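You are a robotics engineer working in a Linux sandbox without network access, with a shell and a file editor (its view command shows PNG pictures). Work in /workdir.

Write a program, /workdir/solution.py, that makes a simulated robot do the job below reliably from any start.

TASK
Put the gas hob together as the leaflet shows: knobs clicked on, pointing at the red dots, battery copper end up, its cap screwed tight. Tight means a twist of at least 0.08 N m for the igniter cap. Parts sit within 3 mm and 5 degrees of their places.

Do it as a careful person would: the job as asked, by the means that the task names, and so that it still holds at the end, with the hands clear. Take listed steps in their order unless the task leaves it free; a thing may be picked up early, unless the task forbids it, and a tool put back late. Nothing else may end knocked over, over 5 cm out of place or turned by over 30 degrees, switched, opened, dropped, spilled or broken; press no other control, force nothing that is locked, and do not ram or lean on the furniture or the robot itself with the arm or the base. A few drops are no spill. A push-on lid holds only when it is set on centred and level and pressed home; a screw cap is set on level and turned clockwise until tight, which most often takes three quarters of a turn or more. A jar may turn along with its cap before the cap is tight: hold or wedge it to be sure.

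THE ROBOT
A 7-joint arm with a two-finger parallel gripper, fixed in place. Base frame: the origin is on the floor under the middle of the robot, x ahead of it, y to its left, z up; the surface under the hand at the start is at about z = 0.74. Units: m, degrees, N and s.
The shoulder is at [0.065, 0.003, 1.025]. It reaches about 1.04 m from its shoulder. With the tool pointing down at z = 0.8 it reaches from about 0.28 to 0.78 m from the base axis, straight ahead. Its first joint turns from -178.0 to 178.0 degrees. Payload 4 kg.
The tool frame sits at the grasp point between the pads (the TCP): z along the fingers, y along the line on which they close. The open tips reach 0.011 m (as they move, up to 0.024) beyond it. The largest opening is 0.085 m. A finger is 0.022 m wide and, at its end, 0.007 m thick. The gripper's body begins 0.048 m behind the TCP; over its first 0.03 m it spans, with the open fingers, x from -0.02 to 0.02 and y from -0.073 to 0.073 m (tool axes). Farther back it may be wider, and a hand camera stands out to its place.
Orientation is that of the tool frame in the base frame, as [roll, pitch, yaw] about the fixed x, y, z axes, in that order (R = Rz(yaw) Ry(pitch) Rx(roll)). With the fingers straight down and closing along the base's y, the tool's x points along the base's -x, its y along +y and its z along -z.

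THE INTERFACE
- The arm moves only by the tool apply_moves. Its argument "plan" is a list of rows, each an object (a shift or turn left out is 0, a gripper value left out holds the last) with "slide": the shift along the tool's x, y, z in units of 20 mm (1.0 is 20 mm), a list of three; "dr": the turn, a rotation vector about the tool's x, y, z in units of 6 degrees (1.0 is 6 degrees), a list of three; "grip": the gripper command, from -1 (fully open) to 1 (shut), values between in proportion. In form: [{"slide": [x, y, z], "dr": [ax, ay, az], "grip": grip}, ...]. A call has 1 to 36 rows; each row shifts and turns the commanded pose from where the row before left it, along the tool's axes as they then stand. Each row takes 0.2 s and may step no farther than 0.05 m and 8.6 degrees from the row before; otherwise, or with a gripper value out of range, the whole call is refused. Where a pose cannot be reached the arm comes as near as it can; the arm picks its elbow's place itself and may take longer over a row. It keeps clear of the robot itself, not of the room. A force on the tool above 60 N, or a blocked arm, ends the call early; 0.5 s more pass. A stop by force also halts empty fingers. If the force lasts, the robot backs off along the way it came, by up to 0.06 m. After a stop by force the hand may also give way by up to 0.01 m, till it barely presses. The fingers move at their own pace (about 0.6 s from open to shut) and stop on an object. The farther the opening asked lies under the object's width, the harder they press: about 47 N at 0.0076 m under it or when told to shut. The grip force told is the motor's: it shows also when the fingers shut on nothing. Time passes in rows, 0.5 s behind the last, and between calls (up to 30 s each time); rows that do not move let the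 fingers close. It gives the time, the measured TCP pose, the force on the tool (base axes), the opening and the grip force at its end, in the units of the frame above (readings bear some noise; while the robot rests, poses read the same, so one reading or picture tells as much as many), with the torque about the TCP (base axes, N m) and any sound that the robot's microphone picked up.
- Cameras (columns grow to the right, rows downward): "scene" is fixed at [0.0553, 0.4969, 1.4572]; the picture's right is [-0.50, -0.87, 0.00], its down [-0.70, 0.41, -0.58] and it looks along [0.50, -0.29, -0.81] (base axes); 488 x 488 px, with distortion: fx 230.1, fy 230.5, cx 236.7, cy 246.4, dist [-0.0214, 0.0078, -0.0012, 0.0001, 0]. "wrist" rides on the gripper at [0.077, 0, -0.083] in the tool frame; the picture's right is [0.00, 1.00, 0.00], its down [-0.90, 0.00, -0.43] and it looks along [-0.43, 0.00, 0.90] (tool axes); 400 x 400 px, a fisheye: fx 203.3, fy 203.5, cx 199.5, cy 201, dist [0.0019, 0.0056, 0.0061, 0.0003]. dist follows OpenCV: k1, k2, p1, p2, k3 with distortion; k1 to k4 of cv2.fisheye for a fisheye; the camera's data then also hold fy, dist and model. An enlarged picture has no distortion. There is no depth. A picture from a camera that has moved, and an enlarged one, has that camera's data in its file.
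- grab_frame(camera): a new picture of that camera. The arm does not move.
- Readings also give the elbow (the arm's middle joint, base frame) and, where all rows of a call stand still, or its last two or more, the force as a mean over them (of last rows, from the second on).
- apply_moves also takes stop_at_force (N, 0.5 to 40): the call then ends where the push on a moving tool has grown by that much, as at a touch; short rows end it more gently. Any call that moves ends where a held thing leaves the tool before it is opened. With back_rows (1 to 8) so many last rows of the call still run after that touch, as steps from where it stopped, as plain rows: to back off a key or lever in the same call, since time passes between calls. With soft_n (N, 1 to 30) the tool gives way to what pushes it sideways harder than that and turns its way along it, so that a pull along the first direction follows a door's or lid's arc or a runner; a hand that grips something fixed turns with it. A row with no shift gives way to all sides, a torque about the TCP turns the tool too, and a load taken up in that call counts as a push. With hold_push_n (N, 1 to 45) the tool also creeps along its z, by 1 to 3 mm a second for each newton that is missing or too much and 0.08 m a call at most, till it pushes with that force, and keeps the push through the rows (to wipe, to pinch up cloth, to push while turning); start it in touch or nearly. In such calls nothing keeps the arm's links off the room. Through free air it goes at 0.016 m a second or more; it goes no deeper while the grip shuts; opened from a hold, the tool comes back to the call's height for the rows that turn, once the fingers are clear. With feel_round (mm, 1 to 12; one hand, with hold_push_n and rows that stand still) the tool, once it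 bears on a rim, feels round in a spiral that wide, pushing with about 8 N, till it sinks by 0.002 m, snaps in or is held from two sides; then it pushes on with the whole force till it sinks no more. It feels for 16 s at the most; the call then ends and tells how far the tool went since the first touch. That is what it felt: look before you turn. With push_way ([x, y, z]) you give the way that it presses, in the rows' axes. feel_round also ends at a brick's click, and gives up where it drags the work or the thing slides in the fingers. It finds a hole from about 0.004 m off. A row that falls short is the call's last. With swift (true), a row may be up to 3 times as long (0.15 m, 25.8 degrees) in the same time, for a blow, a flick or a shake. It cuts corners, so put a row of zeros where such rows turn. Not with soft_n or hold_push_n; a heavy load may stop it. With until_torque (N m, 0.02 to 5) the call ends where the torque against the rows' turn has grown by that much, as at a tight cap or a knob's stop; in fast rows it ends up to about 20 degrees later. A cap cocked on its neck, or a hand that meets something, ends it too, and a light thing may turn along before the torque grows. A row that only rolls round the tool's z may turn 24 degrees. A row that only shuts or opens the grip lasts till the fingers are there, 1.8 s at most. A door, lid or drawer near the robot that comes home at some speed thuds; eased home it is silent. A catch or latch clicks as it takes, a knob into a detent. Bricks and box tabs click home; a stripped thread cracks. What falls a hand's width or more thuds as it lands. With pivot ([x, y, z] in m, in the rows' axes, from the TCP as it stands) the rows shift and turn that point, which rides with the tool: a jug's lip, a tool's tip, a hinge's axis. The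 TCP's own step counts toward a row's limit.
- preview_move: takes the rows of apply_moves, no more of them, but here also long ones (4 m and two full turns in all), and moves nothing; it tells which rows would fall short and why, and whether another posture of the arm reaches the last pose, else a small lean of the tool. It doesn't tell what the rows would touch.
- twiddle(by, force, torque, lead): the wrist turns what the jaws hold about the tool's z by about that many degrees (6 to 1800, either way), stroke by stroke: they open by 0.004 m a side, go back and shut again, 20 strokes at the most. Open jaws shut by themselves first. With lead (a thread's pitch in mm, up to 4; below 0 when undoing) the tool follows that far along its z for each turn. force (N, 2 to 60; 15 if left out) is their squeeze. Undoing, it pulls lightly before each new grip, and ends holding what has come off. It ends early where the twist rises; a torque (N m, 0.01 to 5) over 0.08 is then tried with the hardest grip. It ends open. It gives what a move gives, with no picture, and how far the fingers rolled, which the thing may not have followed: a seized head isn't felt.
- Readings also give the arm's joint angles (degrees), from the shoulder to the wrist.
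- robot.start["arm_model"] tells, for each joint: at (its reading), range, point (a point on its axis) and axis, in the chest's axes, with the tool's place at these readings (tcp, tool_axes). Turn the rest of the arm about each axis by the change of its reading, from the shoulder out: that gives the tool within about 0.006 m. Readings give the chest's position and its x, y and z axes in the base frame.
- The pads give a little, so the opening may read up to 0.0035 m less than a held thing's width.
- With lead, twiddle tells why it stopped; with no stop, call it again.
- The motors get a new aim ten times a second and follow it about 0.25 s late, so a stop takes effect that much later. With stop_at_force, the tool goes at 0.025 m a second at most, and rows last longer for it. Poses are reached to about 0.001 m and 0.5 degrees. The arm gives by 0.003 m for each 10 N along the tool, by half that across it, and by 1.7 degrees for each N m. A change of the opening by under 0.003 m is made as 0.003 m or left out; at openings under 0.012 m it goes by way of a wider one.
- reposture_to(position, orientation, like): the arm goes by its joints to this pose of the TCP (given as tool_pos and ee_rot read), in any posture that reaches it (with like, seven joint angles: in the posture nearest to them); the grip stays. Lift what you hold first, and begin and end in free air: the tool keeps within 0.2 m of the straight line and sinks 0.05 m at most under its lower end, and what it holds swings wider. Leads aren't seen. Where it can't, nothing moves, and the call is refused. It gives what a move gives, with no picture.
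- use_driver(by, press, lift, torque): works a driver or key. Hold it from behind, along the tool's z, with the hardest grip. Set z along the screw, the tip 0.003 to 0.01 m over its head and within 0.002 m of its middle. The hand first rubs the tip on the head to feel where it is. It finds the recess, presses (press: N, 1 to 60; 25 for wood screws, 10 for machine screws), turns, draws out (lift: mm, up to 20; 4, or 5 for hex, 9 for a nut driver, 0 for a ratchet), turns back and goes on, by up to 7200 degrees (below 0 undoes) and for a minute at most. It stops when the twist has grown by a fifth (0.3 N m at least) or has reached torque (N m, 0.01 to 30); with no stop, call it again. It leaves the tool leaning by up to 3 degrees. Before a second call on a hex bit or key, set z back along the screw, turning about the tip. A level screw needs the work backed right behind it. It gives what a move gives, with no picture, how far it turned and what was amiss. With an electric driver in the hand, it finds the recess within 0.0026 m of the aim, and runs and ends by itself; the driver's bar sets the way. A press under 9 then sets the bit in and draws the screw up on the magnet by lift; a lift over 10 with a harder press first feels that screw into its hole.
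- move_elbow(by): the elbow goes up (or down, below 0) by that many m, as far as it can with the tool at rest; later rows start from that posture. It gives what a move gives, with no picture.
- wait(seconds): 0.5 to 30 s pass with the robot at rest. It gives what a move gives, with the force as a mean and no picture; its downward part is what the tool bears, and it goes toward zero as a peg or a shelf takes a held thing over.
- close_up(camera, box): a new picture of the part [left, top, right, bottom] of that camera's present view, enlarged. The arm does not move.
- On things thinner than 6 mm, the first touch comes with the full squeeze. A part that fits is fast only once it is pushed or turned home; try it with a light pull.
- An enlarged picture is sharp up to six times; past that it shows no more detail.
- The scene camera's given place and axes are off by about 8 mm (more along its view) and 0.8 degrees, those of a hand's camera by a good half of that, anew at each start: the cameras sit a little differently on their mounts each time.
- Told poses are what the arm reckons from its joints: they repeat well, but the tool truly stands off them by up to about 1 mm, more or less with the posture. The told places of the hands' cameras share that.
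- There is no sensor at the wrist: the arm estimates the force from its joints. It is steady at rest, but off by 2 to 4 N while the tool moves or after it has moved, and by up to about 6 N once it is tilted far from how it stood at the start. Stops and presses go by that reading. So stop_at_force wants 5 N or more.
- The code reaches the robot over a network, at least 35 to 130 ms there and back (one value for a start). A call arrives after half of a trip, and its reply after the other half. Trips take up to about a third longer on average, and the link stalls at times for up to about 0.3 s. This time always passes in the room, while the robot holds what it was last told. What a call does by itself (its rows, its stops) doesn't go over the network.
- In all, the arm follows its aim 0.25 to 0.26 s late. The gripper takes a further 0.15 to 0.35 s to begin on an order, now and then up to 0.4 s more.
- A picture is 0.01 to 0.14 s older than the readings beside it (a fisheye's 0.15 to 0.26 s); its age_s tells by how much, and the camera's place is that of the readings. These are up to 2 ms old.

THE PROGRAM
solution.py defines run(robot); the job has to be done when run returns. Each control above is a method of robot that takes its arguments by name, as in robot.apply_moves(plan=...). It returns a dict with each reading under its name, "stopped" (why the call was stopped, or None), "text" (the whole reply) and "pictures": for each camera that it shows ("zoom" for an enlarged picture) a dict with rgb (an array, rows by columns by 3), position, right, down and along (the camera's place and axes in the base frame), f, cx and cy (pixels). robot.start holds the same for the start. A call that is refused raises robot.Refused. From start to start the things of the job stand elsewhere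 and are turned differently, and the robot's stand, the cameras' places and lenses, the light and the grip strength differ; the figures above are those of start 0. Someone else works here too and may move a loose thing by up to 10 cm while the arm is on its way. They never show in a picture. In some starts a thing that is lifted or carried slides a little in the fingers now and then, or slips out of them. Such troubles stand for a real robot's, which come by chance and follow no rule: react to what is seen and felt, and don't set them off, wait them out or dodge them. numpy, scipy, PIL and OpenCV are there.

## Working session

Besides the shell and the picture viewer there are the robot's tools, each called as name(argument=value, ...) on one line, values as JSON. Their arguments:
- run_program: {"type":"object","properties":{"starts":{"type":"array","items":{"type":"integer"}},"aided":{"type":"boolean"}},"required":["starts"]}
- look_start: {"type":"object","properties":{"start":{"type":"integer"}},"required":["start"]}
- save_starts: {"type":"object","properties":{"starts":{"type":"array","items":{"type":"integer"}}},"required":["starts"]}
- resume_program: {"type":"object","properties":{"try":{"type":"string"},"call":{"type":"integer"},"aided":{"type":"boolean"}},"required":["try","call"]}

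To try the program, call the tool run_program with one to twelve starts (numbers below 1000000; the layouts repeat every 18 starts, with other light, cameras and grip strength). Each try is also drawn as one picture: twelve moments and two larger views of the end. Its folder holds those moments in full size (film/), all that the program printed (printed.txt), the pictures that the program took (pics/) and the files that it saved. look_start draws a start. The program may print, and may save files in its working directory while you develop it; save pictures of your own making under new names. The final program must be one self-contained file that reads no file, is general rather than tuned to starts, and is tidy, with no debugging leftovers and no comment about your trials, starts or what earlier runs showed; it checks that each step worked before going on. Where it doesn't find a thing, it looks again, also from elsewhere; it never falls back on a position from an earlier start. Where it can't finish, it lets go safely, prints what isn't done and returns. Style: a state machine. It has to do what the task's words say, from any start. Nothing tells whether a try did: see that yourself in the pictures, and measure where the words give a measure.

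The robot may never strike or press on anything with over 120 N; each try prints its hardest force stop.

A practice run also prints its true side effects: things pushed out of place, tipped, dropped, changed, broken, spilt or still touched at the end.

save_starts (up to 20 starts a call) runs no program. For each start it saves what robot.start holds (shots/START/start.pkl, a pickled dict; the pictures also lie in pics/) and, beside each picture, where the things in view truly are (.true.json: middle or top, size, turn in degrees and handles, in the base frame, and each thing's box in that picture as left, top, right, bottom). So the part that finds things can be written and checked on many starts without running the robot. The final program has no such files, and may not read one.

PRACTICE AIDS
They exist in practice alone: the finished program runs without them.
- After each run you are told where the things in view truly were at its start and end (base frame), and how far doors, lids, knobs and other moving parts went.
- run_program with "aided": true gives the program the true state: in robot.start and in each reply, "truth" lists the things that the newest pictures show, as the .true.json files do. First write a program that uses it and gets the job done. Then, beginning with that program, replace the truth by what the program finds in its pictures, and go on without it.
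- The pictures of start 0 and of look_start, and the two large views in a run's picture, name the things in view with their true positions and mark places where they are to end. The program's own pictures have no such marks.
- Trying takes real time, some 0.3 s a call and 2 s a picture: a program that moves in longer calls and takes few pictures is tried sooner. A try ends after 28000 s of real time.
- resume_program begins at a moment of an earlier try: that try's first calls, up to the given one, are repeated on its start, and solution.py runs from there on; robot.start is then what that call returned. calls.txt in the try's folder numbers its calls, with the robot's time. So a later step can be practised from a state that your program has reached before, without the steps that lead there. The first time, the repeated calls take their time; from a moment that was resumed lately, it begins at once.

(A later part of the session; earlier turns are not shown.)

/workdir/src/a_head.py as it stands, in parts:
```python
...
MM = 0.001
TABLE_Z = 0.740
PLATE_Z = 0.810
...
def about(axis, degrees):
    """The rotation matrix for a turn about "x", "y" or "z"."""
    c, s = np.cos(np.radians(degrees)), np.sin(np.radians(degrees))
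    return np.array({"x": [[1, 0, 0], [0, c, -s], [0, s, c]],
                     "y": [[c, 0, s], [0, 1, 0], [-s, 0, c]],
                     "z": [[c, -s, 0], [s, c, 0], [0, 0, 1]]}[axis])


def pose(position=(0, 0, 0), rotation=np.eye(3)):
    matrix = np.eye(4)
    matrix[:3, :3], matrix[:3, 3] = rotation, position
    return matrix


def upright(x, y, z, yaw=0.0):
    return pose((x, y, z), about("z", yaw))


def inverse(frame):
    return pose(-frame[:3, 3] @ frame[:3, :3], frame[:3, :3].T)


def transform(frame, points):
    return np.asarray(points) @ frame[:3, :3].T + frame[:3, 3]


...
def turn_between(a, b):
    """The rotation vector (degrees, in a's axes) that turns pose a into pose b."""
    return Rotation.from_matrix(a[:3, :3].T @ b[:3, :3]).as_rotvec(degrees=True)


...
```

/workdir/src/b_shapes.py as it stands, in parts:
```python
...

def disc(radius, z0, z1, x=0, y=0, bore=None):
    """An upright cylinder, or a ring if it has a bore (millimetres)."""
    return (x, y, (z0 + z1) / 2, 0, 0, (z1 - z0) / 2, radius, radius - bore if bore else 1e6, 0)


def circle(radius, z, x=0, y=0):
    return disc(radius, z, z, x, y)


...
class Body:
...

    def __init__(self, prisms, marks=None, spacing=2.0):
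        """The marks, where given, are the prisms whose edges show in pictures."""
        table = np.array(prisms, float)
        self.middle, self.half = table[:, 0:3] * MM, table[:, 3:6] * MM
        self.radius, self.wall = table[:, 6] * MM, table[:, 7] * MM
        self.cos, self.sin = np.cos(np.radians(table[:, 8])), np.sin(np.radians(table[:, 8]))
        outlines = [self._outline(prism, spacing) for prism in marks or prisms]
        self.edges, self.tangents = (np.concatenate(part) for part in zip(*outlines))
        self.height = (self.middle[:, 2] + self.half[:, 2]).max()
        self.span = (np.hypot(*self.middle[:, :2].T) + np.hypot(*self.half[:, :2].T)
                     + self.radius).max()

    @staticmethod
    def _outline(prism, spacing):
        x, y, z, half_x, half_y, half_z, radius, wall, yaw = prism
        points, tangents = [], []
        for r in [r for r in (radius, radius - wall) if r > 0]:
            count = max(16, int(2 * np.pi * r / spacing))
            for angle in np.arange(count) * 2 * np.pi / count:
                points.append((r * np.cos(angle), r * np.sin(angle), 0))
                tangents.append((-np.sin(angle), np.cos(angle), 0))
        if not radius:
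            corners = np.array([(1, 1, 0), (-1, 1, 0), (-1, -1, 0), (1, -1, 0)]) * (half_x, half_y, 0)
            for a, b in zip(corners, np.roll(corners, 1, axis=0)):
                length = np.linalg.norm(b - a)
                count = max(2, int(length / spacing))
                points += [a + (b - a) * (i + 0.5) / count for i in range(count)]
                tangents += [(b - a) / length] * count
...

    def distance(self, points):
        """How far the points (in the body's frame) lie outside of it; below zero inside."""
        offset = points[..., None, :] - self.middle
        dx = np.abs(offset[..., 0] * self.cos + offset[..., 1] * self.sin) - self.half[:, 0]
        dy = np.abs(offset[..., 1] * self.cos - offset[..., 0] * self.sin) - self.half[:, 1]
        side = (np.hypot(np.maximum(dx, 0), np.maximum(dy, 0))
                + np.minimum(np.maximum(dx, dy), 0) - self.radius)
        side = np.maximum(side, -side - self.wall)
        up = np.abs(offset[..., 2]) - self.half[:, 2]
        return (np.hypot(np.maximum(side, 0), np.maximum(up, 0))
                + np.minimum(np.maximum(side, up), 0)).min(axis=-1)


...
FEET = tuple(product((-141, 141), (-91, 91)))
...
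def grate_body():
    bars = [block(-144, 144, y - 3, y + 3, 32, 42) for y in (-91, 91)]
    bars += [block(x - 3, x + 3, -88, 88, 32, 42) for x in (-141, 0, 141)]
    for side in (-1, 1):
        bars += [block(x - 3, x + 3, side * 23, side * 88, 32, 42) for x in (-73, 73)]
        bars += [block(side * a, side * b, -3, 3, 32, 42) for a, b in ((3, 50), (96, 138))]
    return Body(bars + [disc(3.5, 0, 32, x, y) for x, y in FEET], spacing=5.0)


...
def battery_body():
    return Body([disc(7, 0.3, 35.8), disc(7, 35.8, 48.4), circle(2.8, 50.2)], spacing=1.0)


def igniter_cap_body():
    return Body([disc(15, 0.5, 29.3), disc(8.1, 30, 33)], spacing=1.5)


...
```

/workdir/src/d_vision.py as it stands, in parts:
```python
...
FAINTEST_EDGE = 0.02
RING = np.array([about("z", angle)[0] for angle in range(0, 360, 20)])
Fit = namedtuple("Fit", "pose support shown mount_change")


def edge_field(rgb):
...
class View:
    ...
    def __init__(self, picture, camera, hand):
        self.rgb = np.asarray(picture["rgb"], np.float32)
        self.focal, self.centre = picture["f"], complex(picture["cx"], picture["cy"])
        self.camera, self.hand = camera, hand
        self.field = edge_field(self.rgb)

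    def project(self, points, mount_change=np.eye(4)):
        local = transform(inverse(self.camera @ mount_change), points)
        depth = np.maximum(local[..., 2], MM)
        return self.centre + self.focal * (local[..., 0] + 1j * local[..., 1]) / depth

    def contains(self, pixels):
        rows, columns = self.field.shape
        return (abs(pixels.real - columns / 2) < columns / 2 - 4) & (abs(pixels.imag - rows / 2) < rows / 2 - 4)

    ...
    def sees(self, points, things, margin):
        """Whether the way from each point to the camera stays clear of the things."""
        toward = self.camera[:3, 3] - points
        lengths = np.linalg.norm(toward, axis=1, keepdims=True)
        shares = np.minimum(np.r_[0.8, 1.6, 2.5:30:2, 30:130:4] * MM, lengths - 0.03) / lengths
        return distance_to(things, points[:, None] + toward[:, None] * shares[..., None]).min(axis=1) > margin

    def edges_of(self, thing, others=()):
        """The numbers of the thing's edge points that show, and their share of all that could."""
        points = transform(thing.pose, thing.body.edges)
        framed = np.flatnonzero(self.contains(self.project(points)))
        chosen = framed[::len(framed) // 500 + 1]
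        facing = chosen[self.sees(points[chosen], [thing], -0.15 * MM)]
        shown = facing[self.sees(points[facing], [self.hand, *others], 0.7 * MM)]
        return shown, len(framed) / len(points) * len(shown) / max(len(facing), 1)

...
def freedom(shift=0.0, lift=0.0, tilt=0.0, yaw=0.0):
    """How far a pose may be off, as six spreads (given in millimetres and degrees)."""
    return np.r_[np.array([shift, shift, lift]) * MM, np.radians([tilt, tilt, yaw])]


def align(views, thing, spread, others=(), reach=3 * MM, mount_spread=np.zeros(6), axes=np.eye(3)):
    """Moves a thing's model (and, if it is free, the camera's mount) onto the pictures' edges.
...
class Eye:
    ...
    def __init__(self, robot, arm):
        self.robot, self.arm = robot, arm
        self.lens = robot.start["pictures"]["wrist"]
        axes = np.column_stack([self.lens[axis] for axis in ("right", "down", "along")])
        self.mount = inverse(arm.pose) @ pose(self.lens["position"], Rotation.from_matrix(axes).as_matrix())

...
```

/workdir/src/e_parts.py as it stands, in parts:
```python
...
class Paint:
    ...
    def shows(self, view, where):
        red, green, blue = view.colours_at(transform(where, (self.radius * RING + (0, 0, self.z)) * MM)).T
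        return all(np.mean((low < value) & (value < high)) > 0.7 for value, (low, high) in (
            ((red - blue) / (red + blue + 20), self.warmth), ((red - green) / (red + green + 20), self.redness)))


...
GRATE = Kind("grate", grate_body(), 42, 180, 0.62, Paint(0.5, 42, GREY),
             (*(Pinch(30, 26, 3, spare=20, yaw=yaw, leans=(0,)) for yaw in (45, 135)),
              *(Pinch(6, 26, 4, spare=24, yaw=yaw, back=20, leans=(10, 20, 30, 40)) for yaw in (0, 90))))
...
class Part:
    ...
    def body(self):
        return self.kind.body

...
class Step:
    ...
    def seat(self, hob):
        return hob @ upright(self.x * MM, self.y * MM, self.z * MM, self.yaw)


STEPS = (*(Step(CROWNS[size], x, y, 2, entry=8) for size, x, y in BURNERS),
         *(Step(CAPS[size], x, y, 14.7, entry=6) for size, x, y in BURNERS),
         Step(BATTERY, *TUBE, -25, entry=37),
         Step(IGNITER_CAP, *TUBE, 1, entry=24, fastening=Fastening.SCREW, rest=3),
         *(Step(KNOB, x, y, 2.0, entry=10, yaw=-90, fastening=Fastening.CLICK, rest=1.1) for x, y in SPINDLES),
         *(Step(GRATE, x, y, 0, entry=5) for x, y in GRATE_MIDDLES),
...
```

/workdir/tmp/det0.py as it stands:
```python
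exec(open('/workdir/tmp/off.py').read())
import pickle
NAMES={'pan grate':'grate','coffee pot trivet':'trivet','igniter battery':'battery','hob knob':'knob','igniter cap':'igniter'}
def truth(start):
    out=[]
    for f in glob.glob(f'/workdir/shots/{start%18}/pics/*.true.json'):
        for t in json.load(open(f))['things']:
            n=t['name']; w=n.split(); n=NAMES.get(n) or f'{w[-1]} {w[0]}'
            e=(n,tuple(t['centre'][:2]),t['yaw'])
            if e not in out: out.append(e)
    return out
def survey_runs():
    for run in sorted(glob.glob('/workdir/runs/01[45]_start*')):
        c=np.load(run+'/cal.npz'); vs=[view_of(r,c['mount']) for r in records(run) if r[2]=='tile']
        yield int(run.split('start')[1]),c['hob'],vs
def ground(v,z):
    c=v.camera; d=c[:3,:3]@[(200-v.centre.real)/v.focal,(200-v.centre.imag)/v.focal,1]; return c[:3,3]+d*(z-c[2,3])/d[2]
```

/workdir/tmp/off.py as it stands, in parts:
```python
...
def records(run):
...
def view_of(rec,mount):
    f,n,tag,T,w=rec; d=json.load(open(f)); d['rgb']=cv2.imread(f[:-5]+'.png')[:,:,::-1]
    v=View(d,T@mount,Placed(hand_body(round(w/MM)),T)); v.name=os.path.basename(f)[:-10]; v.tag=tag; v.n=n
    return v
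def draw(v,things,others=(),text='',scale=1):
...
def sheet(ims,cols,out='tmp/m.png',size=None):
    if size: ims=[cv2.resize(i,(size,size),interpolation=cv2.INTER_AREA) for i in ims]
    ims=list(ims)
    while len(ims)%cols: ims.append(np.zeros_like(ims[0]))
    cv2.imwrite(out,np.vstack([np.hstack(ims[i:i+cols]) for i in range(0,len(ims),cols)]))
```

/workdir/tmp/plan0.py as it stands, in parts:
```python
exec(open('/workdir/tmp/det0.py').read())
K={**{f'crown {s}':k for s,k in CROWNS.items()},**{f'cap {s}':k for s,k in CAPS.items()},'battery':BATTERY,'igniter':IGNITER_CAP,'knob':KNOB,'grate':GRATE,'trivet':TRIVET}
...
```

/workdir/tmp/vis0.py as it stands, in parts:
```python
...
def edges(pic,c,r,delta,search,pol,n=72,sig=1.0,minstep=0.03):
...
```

View /workdir/tmp/m.png

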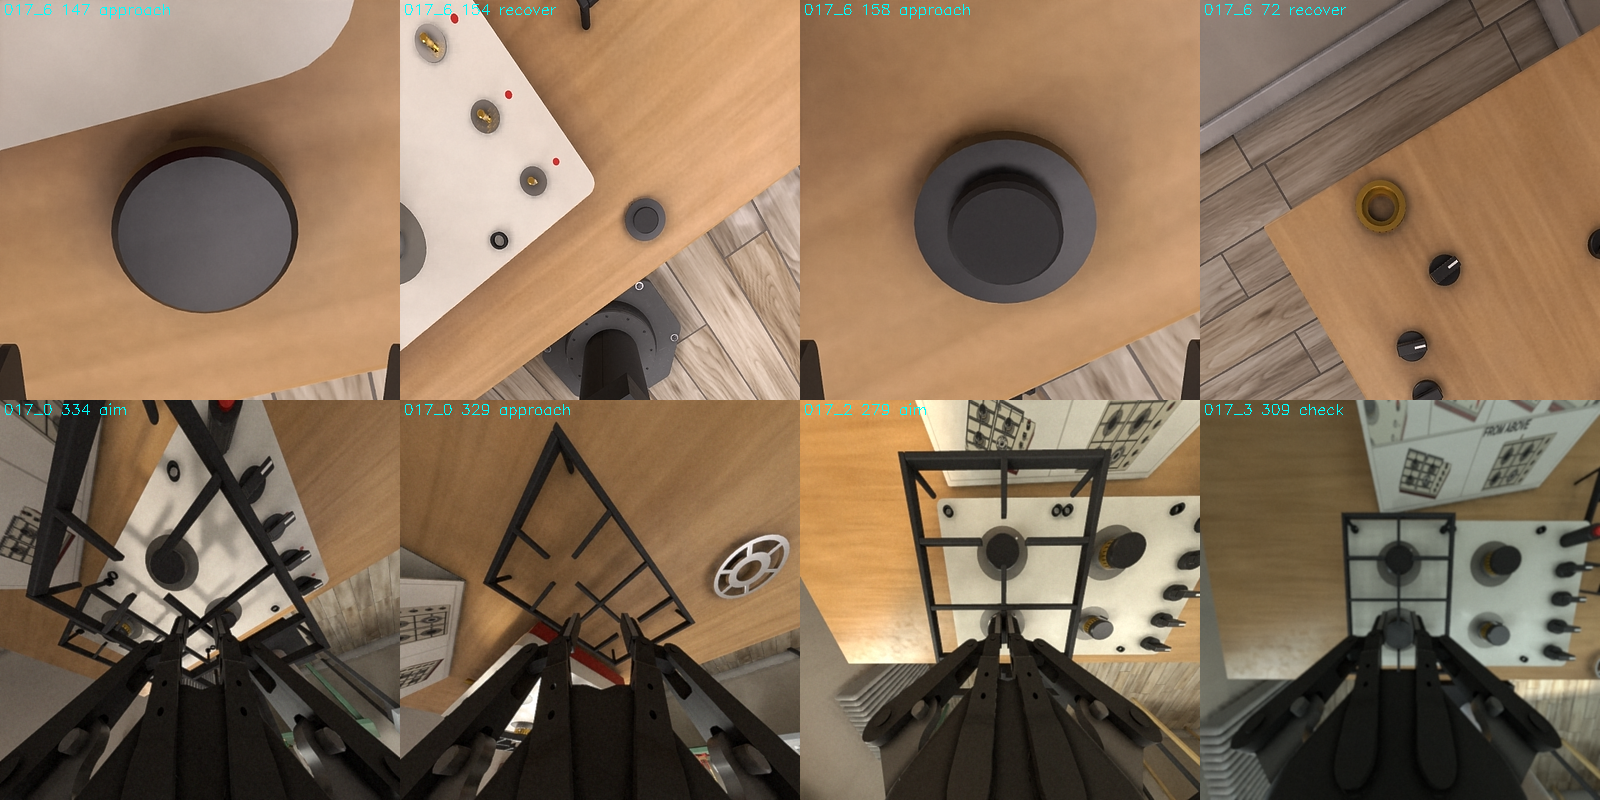

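```bash
cd /workdir; python - <<'E'
s=open('/workdir/src/b_shapes.py').read()
s=s.replace('''    def __init__(self, prisms, marks=None, spacing=2.0):
        """The marks, where given, are the prisms whose edges show in pictures."""
''','''    def __init__(self, prisms, marks=None, spacing=2.0, plain=False, sides=None):
        """The marks, where given, are the prisms whose edges show in pictures. Of a plain body only
        the outline shows. The sides are those of a disc so tall that they show as lines.
        """
''')
s=s.replace('''        self.edges, self.tangents = (np.concatenate(part) for part in zip(*outlines))
''','''        outlines += [self._sides(sides, spacing)] if sides else []
        self.edges, self.tangents = (np.concatenate(part) for part in zip(*outlines))
        self.plain = plain
''')
s=s.replace('''    def distance(self, points):''','''    @staticmethod
    def _sides(prism, spacing):
        z, half_z, radius = prism[2], prism[5], prism[6]
        levels = np.arange(z - half_z + spacing, z + half_z, spacing)
        points = np.array([point + (0, 0, level) for point in radius * RING for level in levels])
        return points * MM, np.tile((0, 0, 1.0), (len(points), 1))

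    def distance(self, points):''')
s=s.replace("for x, y in FEET], spacing=5.0)","for x, y in FEET], spacing=5.0, plain=True)")
s=s.replace("circle(2.8, 50.2)], spacing=1.0)","circle(2.8, 50.2)],\n                spacing=1.0, sides=disc(7, 1, 48))")
s=s.replace("disc(8.1, 30, 33)], spacing=1.5)","disc(8.1, 30, 33)], spacing=1.5, sides=disc(15, 1, 29))")
s=s.replace('''def disc(radius''','''RING = np.array([about("z", angle)[0] for angle in range(0, 360, 20)])


def disc(radius''',1)
open('/workdir/src/b_shapes.py','w').write(s)

s=open('/workdir/src/d_vision.py').read()
s=s.replace('''RING = np.array([about("z", angle)[0] for angle in range(0, 360, 20)])
''','')
old=s[s.index('        points = transform(thing.pose, thing.body.edges)\n        framed'):s.index('        shown = facing[')]
new='''        body = thing.body
        sight = body.edges - transform(inverse(thing.pose), self.camera[:3, 3])
        sight /= np.linalg.norm(sight, axis=1, keepdims=True)
        slant, outward = (array[:, :2] @ (1, 1j) for array in (sight, body.edges))
        grazed = (abs(slant) > 0.3) & (abs(np.cos(np.angle(slant * outward.conj()))) < np.sin(np.pi / len(RING)))
        sharp = np.flatnonzero((body.tangents[:, 2] == 0) | grazed)
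        points = transform(thing.pose, body.edges)
        framed = sharp[self.contains(self.project(points[sharp]))]
        chosen = framed[::len(framed) // 500 + 1]
        if body.plain:
            chosen = chosen[body.distance(body.edges[chosen] + 2 * MM * sight[chosen]) > -0.1 * MM]
        facing = chosen[self.sees(points[chosen], [thing], -0.15 * MM)]
'''
s=s.replace(old,new).replace("len(framed) / len(points) * len(shown)","len(framed) / len(sharp) * len(shown)")
open('/workdir/src/d_vision.py','w').write(s)
E
cat > tmp/gr0.py <<'E'
exec(open('/workdir/tmp/det0.py').read())
ims=[]
def load(run,call):
    run=glob.glob('/workdir/runs/'+run.replace('_','_start'))[0]; c=np.load(run+'/cal.npz')
    return view_of([r for r in records(run) if r[1]>=call][0],c['mount']),c['hob']
for run,call,where in (('017_0',329,(0.611,-0.332,TABLE_Z,3)),('017_3',309,15),('017_3',326,(0.599,-0.292,TABLE_Z,-8)),('017_5',319,(0.637,-0.367,TABLE_Z,0)),('017_5',361,16),('017_2',279,(0.5,0.145,PLATE_Z+0.049,0)),('017_0',334,(0.5,-0.005,PLATE_Z+0.057,0)),('017_5',356,(0.5,-0.005,PLATE_Z+0.057,0))):
    v,hob=load(run,call); P=STEPS[where-1].seat(hob) if isinstance(where,int) else upright(*where)
    f=max([align([v],Part(GRATE,P@pose((0,0,0),about('y',a))),freedom(2,3,2,2),reach=3*MM) for a in (0,6,-6)],key=lambda f:f.support)
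    t=f's{f.support:.2f} v{f.shown:.2f}'; print(run,call,t,np.round((f.pose-P)[:3,3]*1000,1),turn_between(P,f.pose).round(1))
    ims.append(draw(v,[Part(GRATE,f.pose)],text=t,scale=2))
sheet(ims[4:],2)
E
python tmp/gr0.py
```

```text
017_0 329 s0.81 v0.92 [-1.  -0.5 -0.1] [ 0.2  0.5 -0.1]
017_3 309 s0.68 v0.79 [-0.3  0.5 -0.9] [0.  0.1 0.1]
017_3 326 s0.74 v0.92 [ 0.9  0.5 -1.3] [ 0.   0.  -0.3]
017_5 319 s0.76 v0.92 [-0.9  0.8 -0.1] [ 0.1  0.3 -0.7]
017_5 361 s0.69 v0.92 [1.2 0.9 0.1] [ 0.9 -0.  -0. ]
017_2 279 s0.61 v0.71 [-2.5  0.6 -2.5] [-0.1  4.   0. ]
017_0 334 s0.51 v0.72 [-0.5 -0.2 -0.1] [0.3 0.1 0. ]
017_5 356 s0.53 v0.75 [-0.8  0.8  0.9] [ 0.6  0.1 -0.1]
```

View /workdir/tmp/m.png

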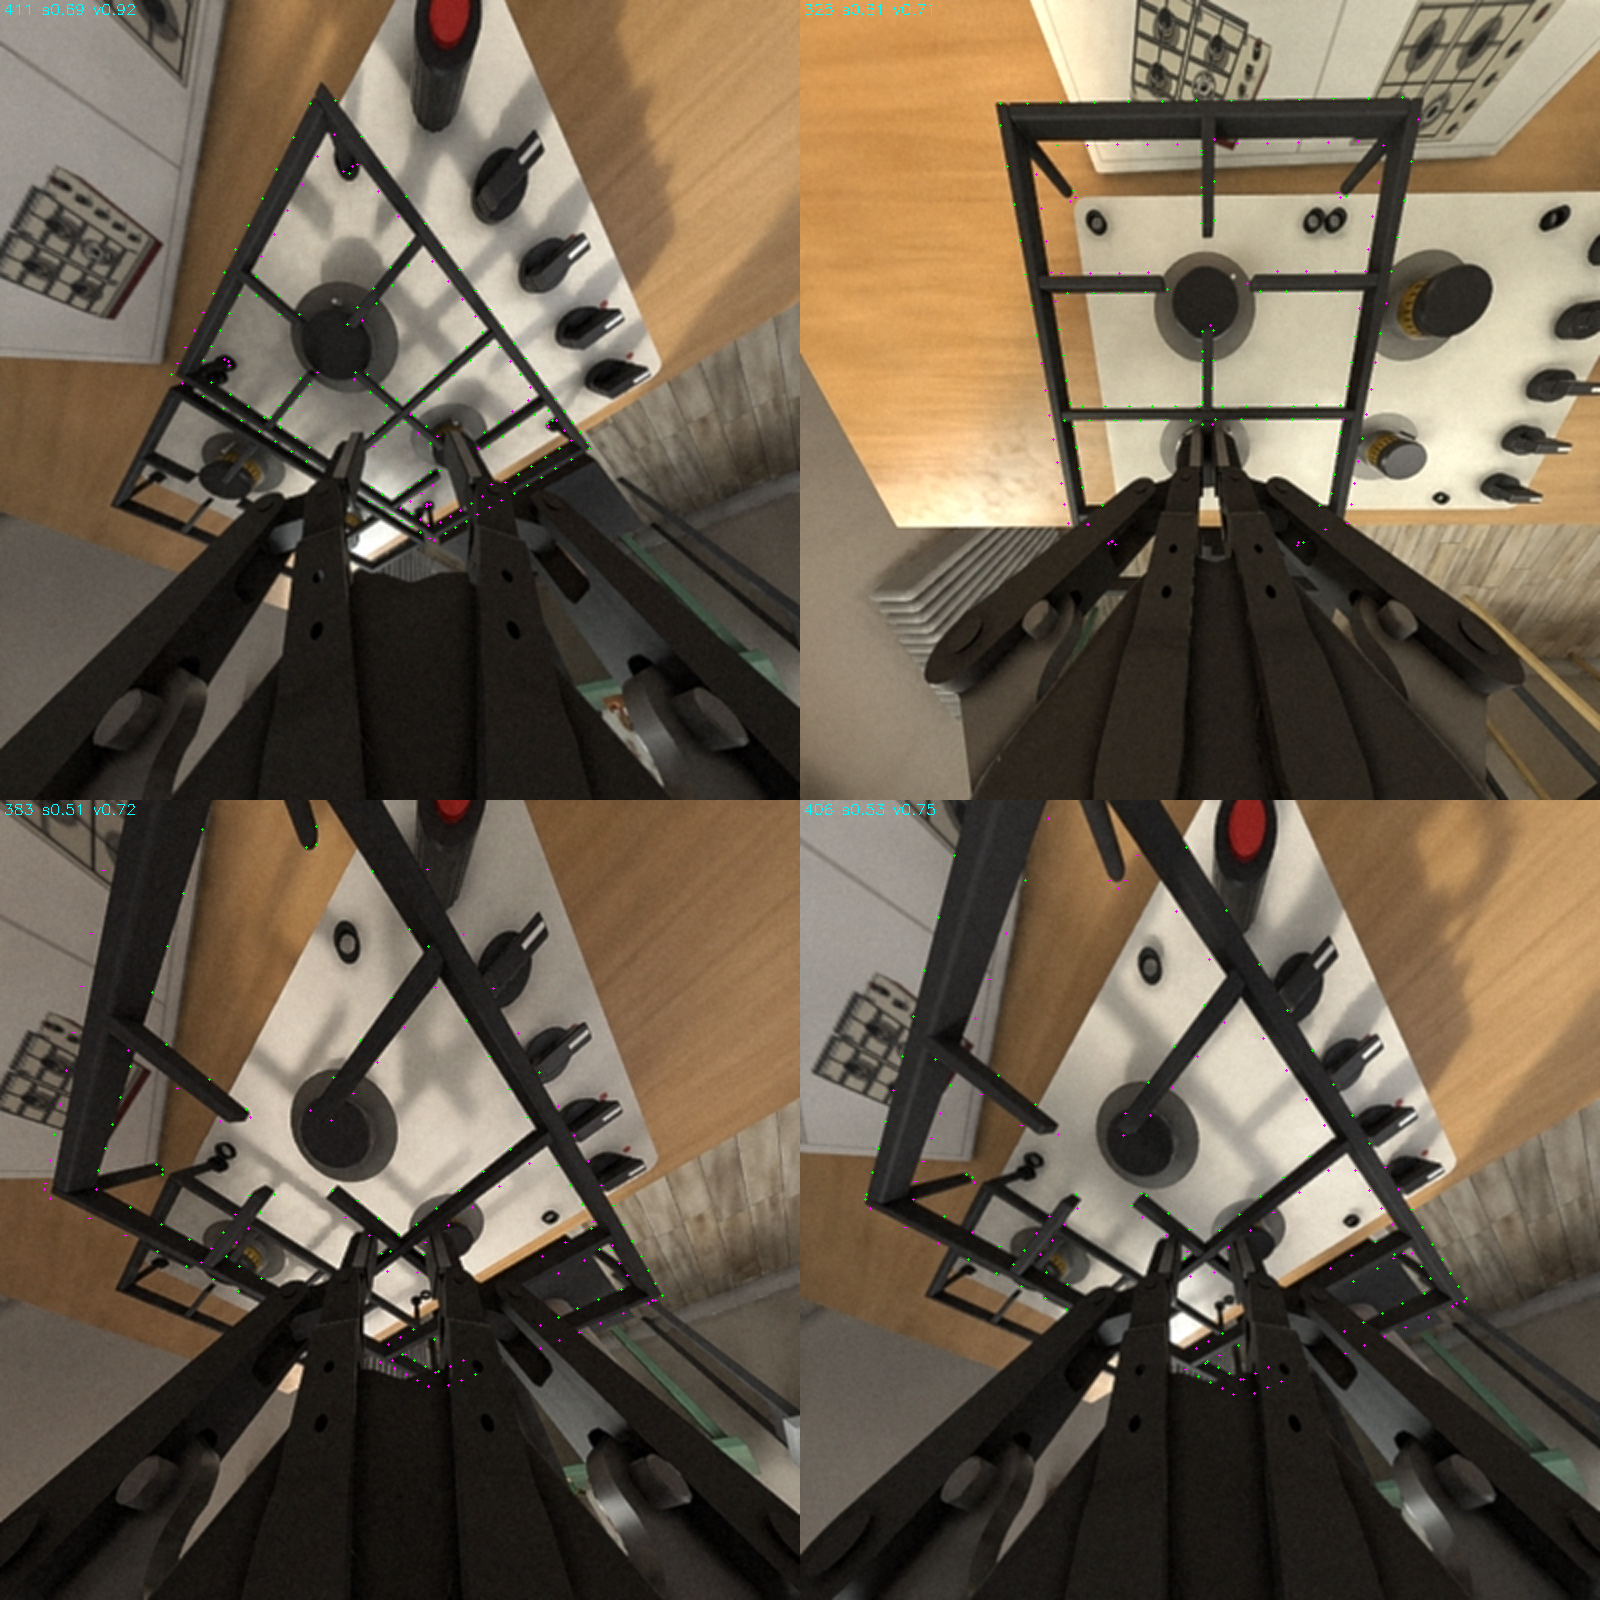

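```bash
cd /workdir; cat build.sh; wc -l src/*.py; ls runs | tail -20
```

```text
#!/bin/sh
# usage: build.sh [final]
cd /workdir
if [ "$1" = final ]; then cat src/[a-z]_*.py > solution.py; else cat src/[a-z]_*.py src/dev_log.py src/dev_trace.py $1 > solution.py; fi
python -c "import ast;ast.parse(open('solution.py').read())" && wc -l solution.py
   92 src/a_head.py
  177 src/b_shapes.py
  142 src/c_arm.py
  207 src/d_vision.py
   29 src/dev_log.py
   38 src/dev_trace.py
  148 src/e_parts.py
   82 src/f_plan.py
   69 src/g_scene.py
  294 src/h_job.py
 1278 total
012_start0
013_start0
014_start0
014_start7
015_start19
015_start21
015_start23
015_start24
015_start26
015_start27
015_start30
015_start32
015_start35
016_start1
017_start0
017_start2
017_start3
017_start4
017_start5
017_start6
```

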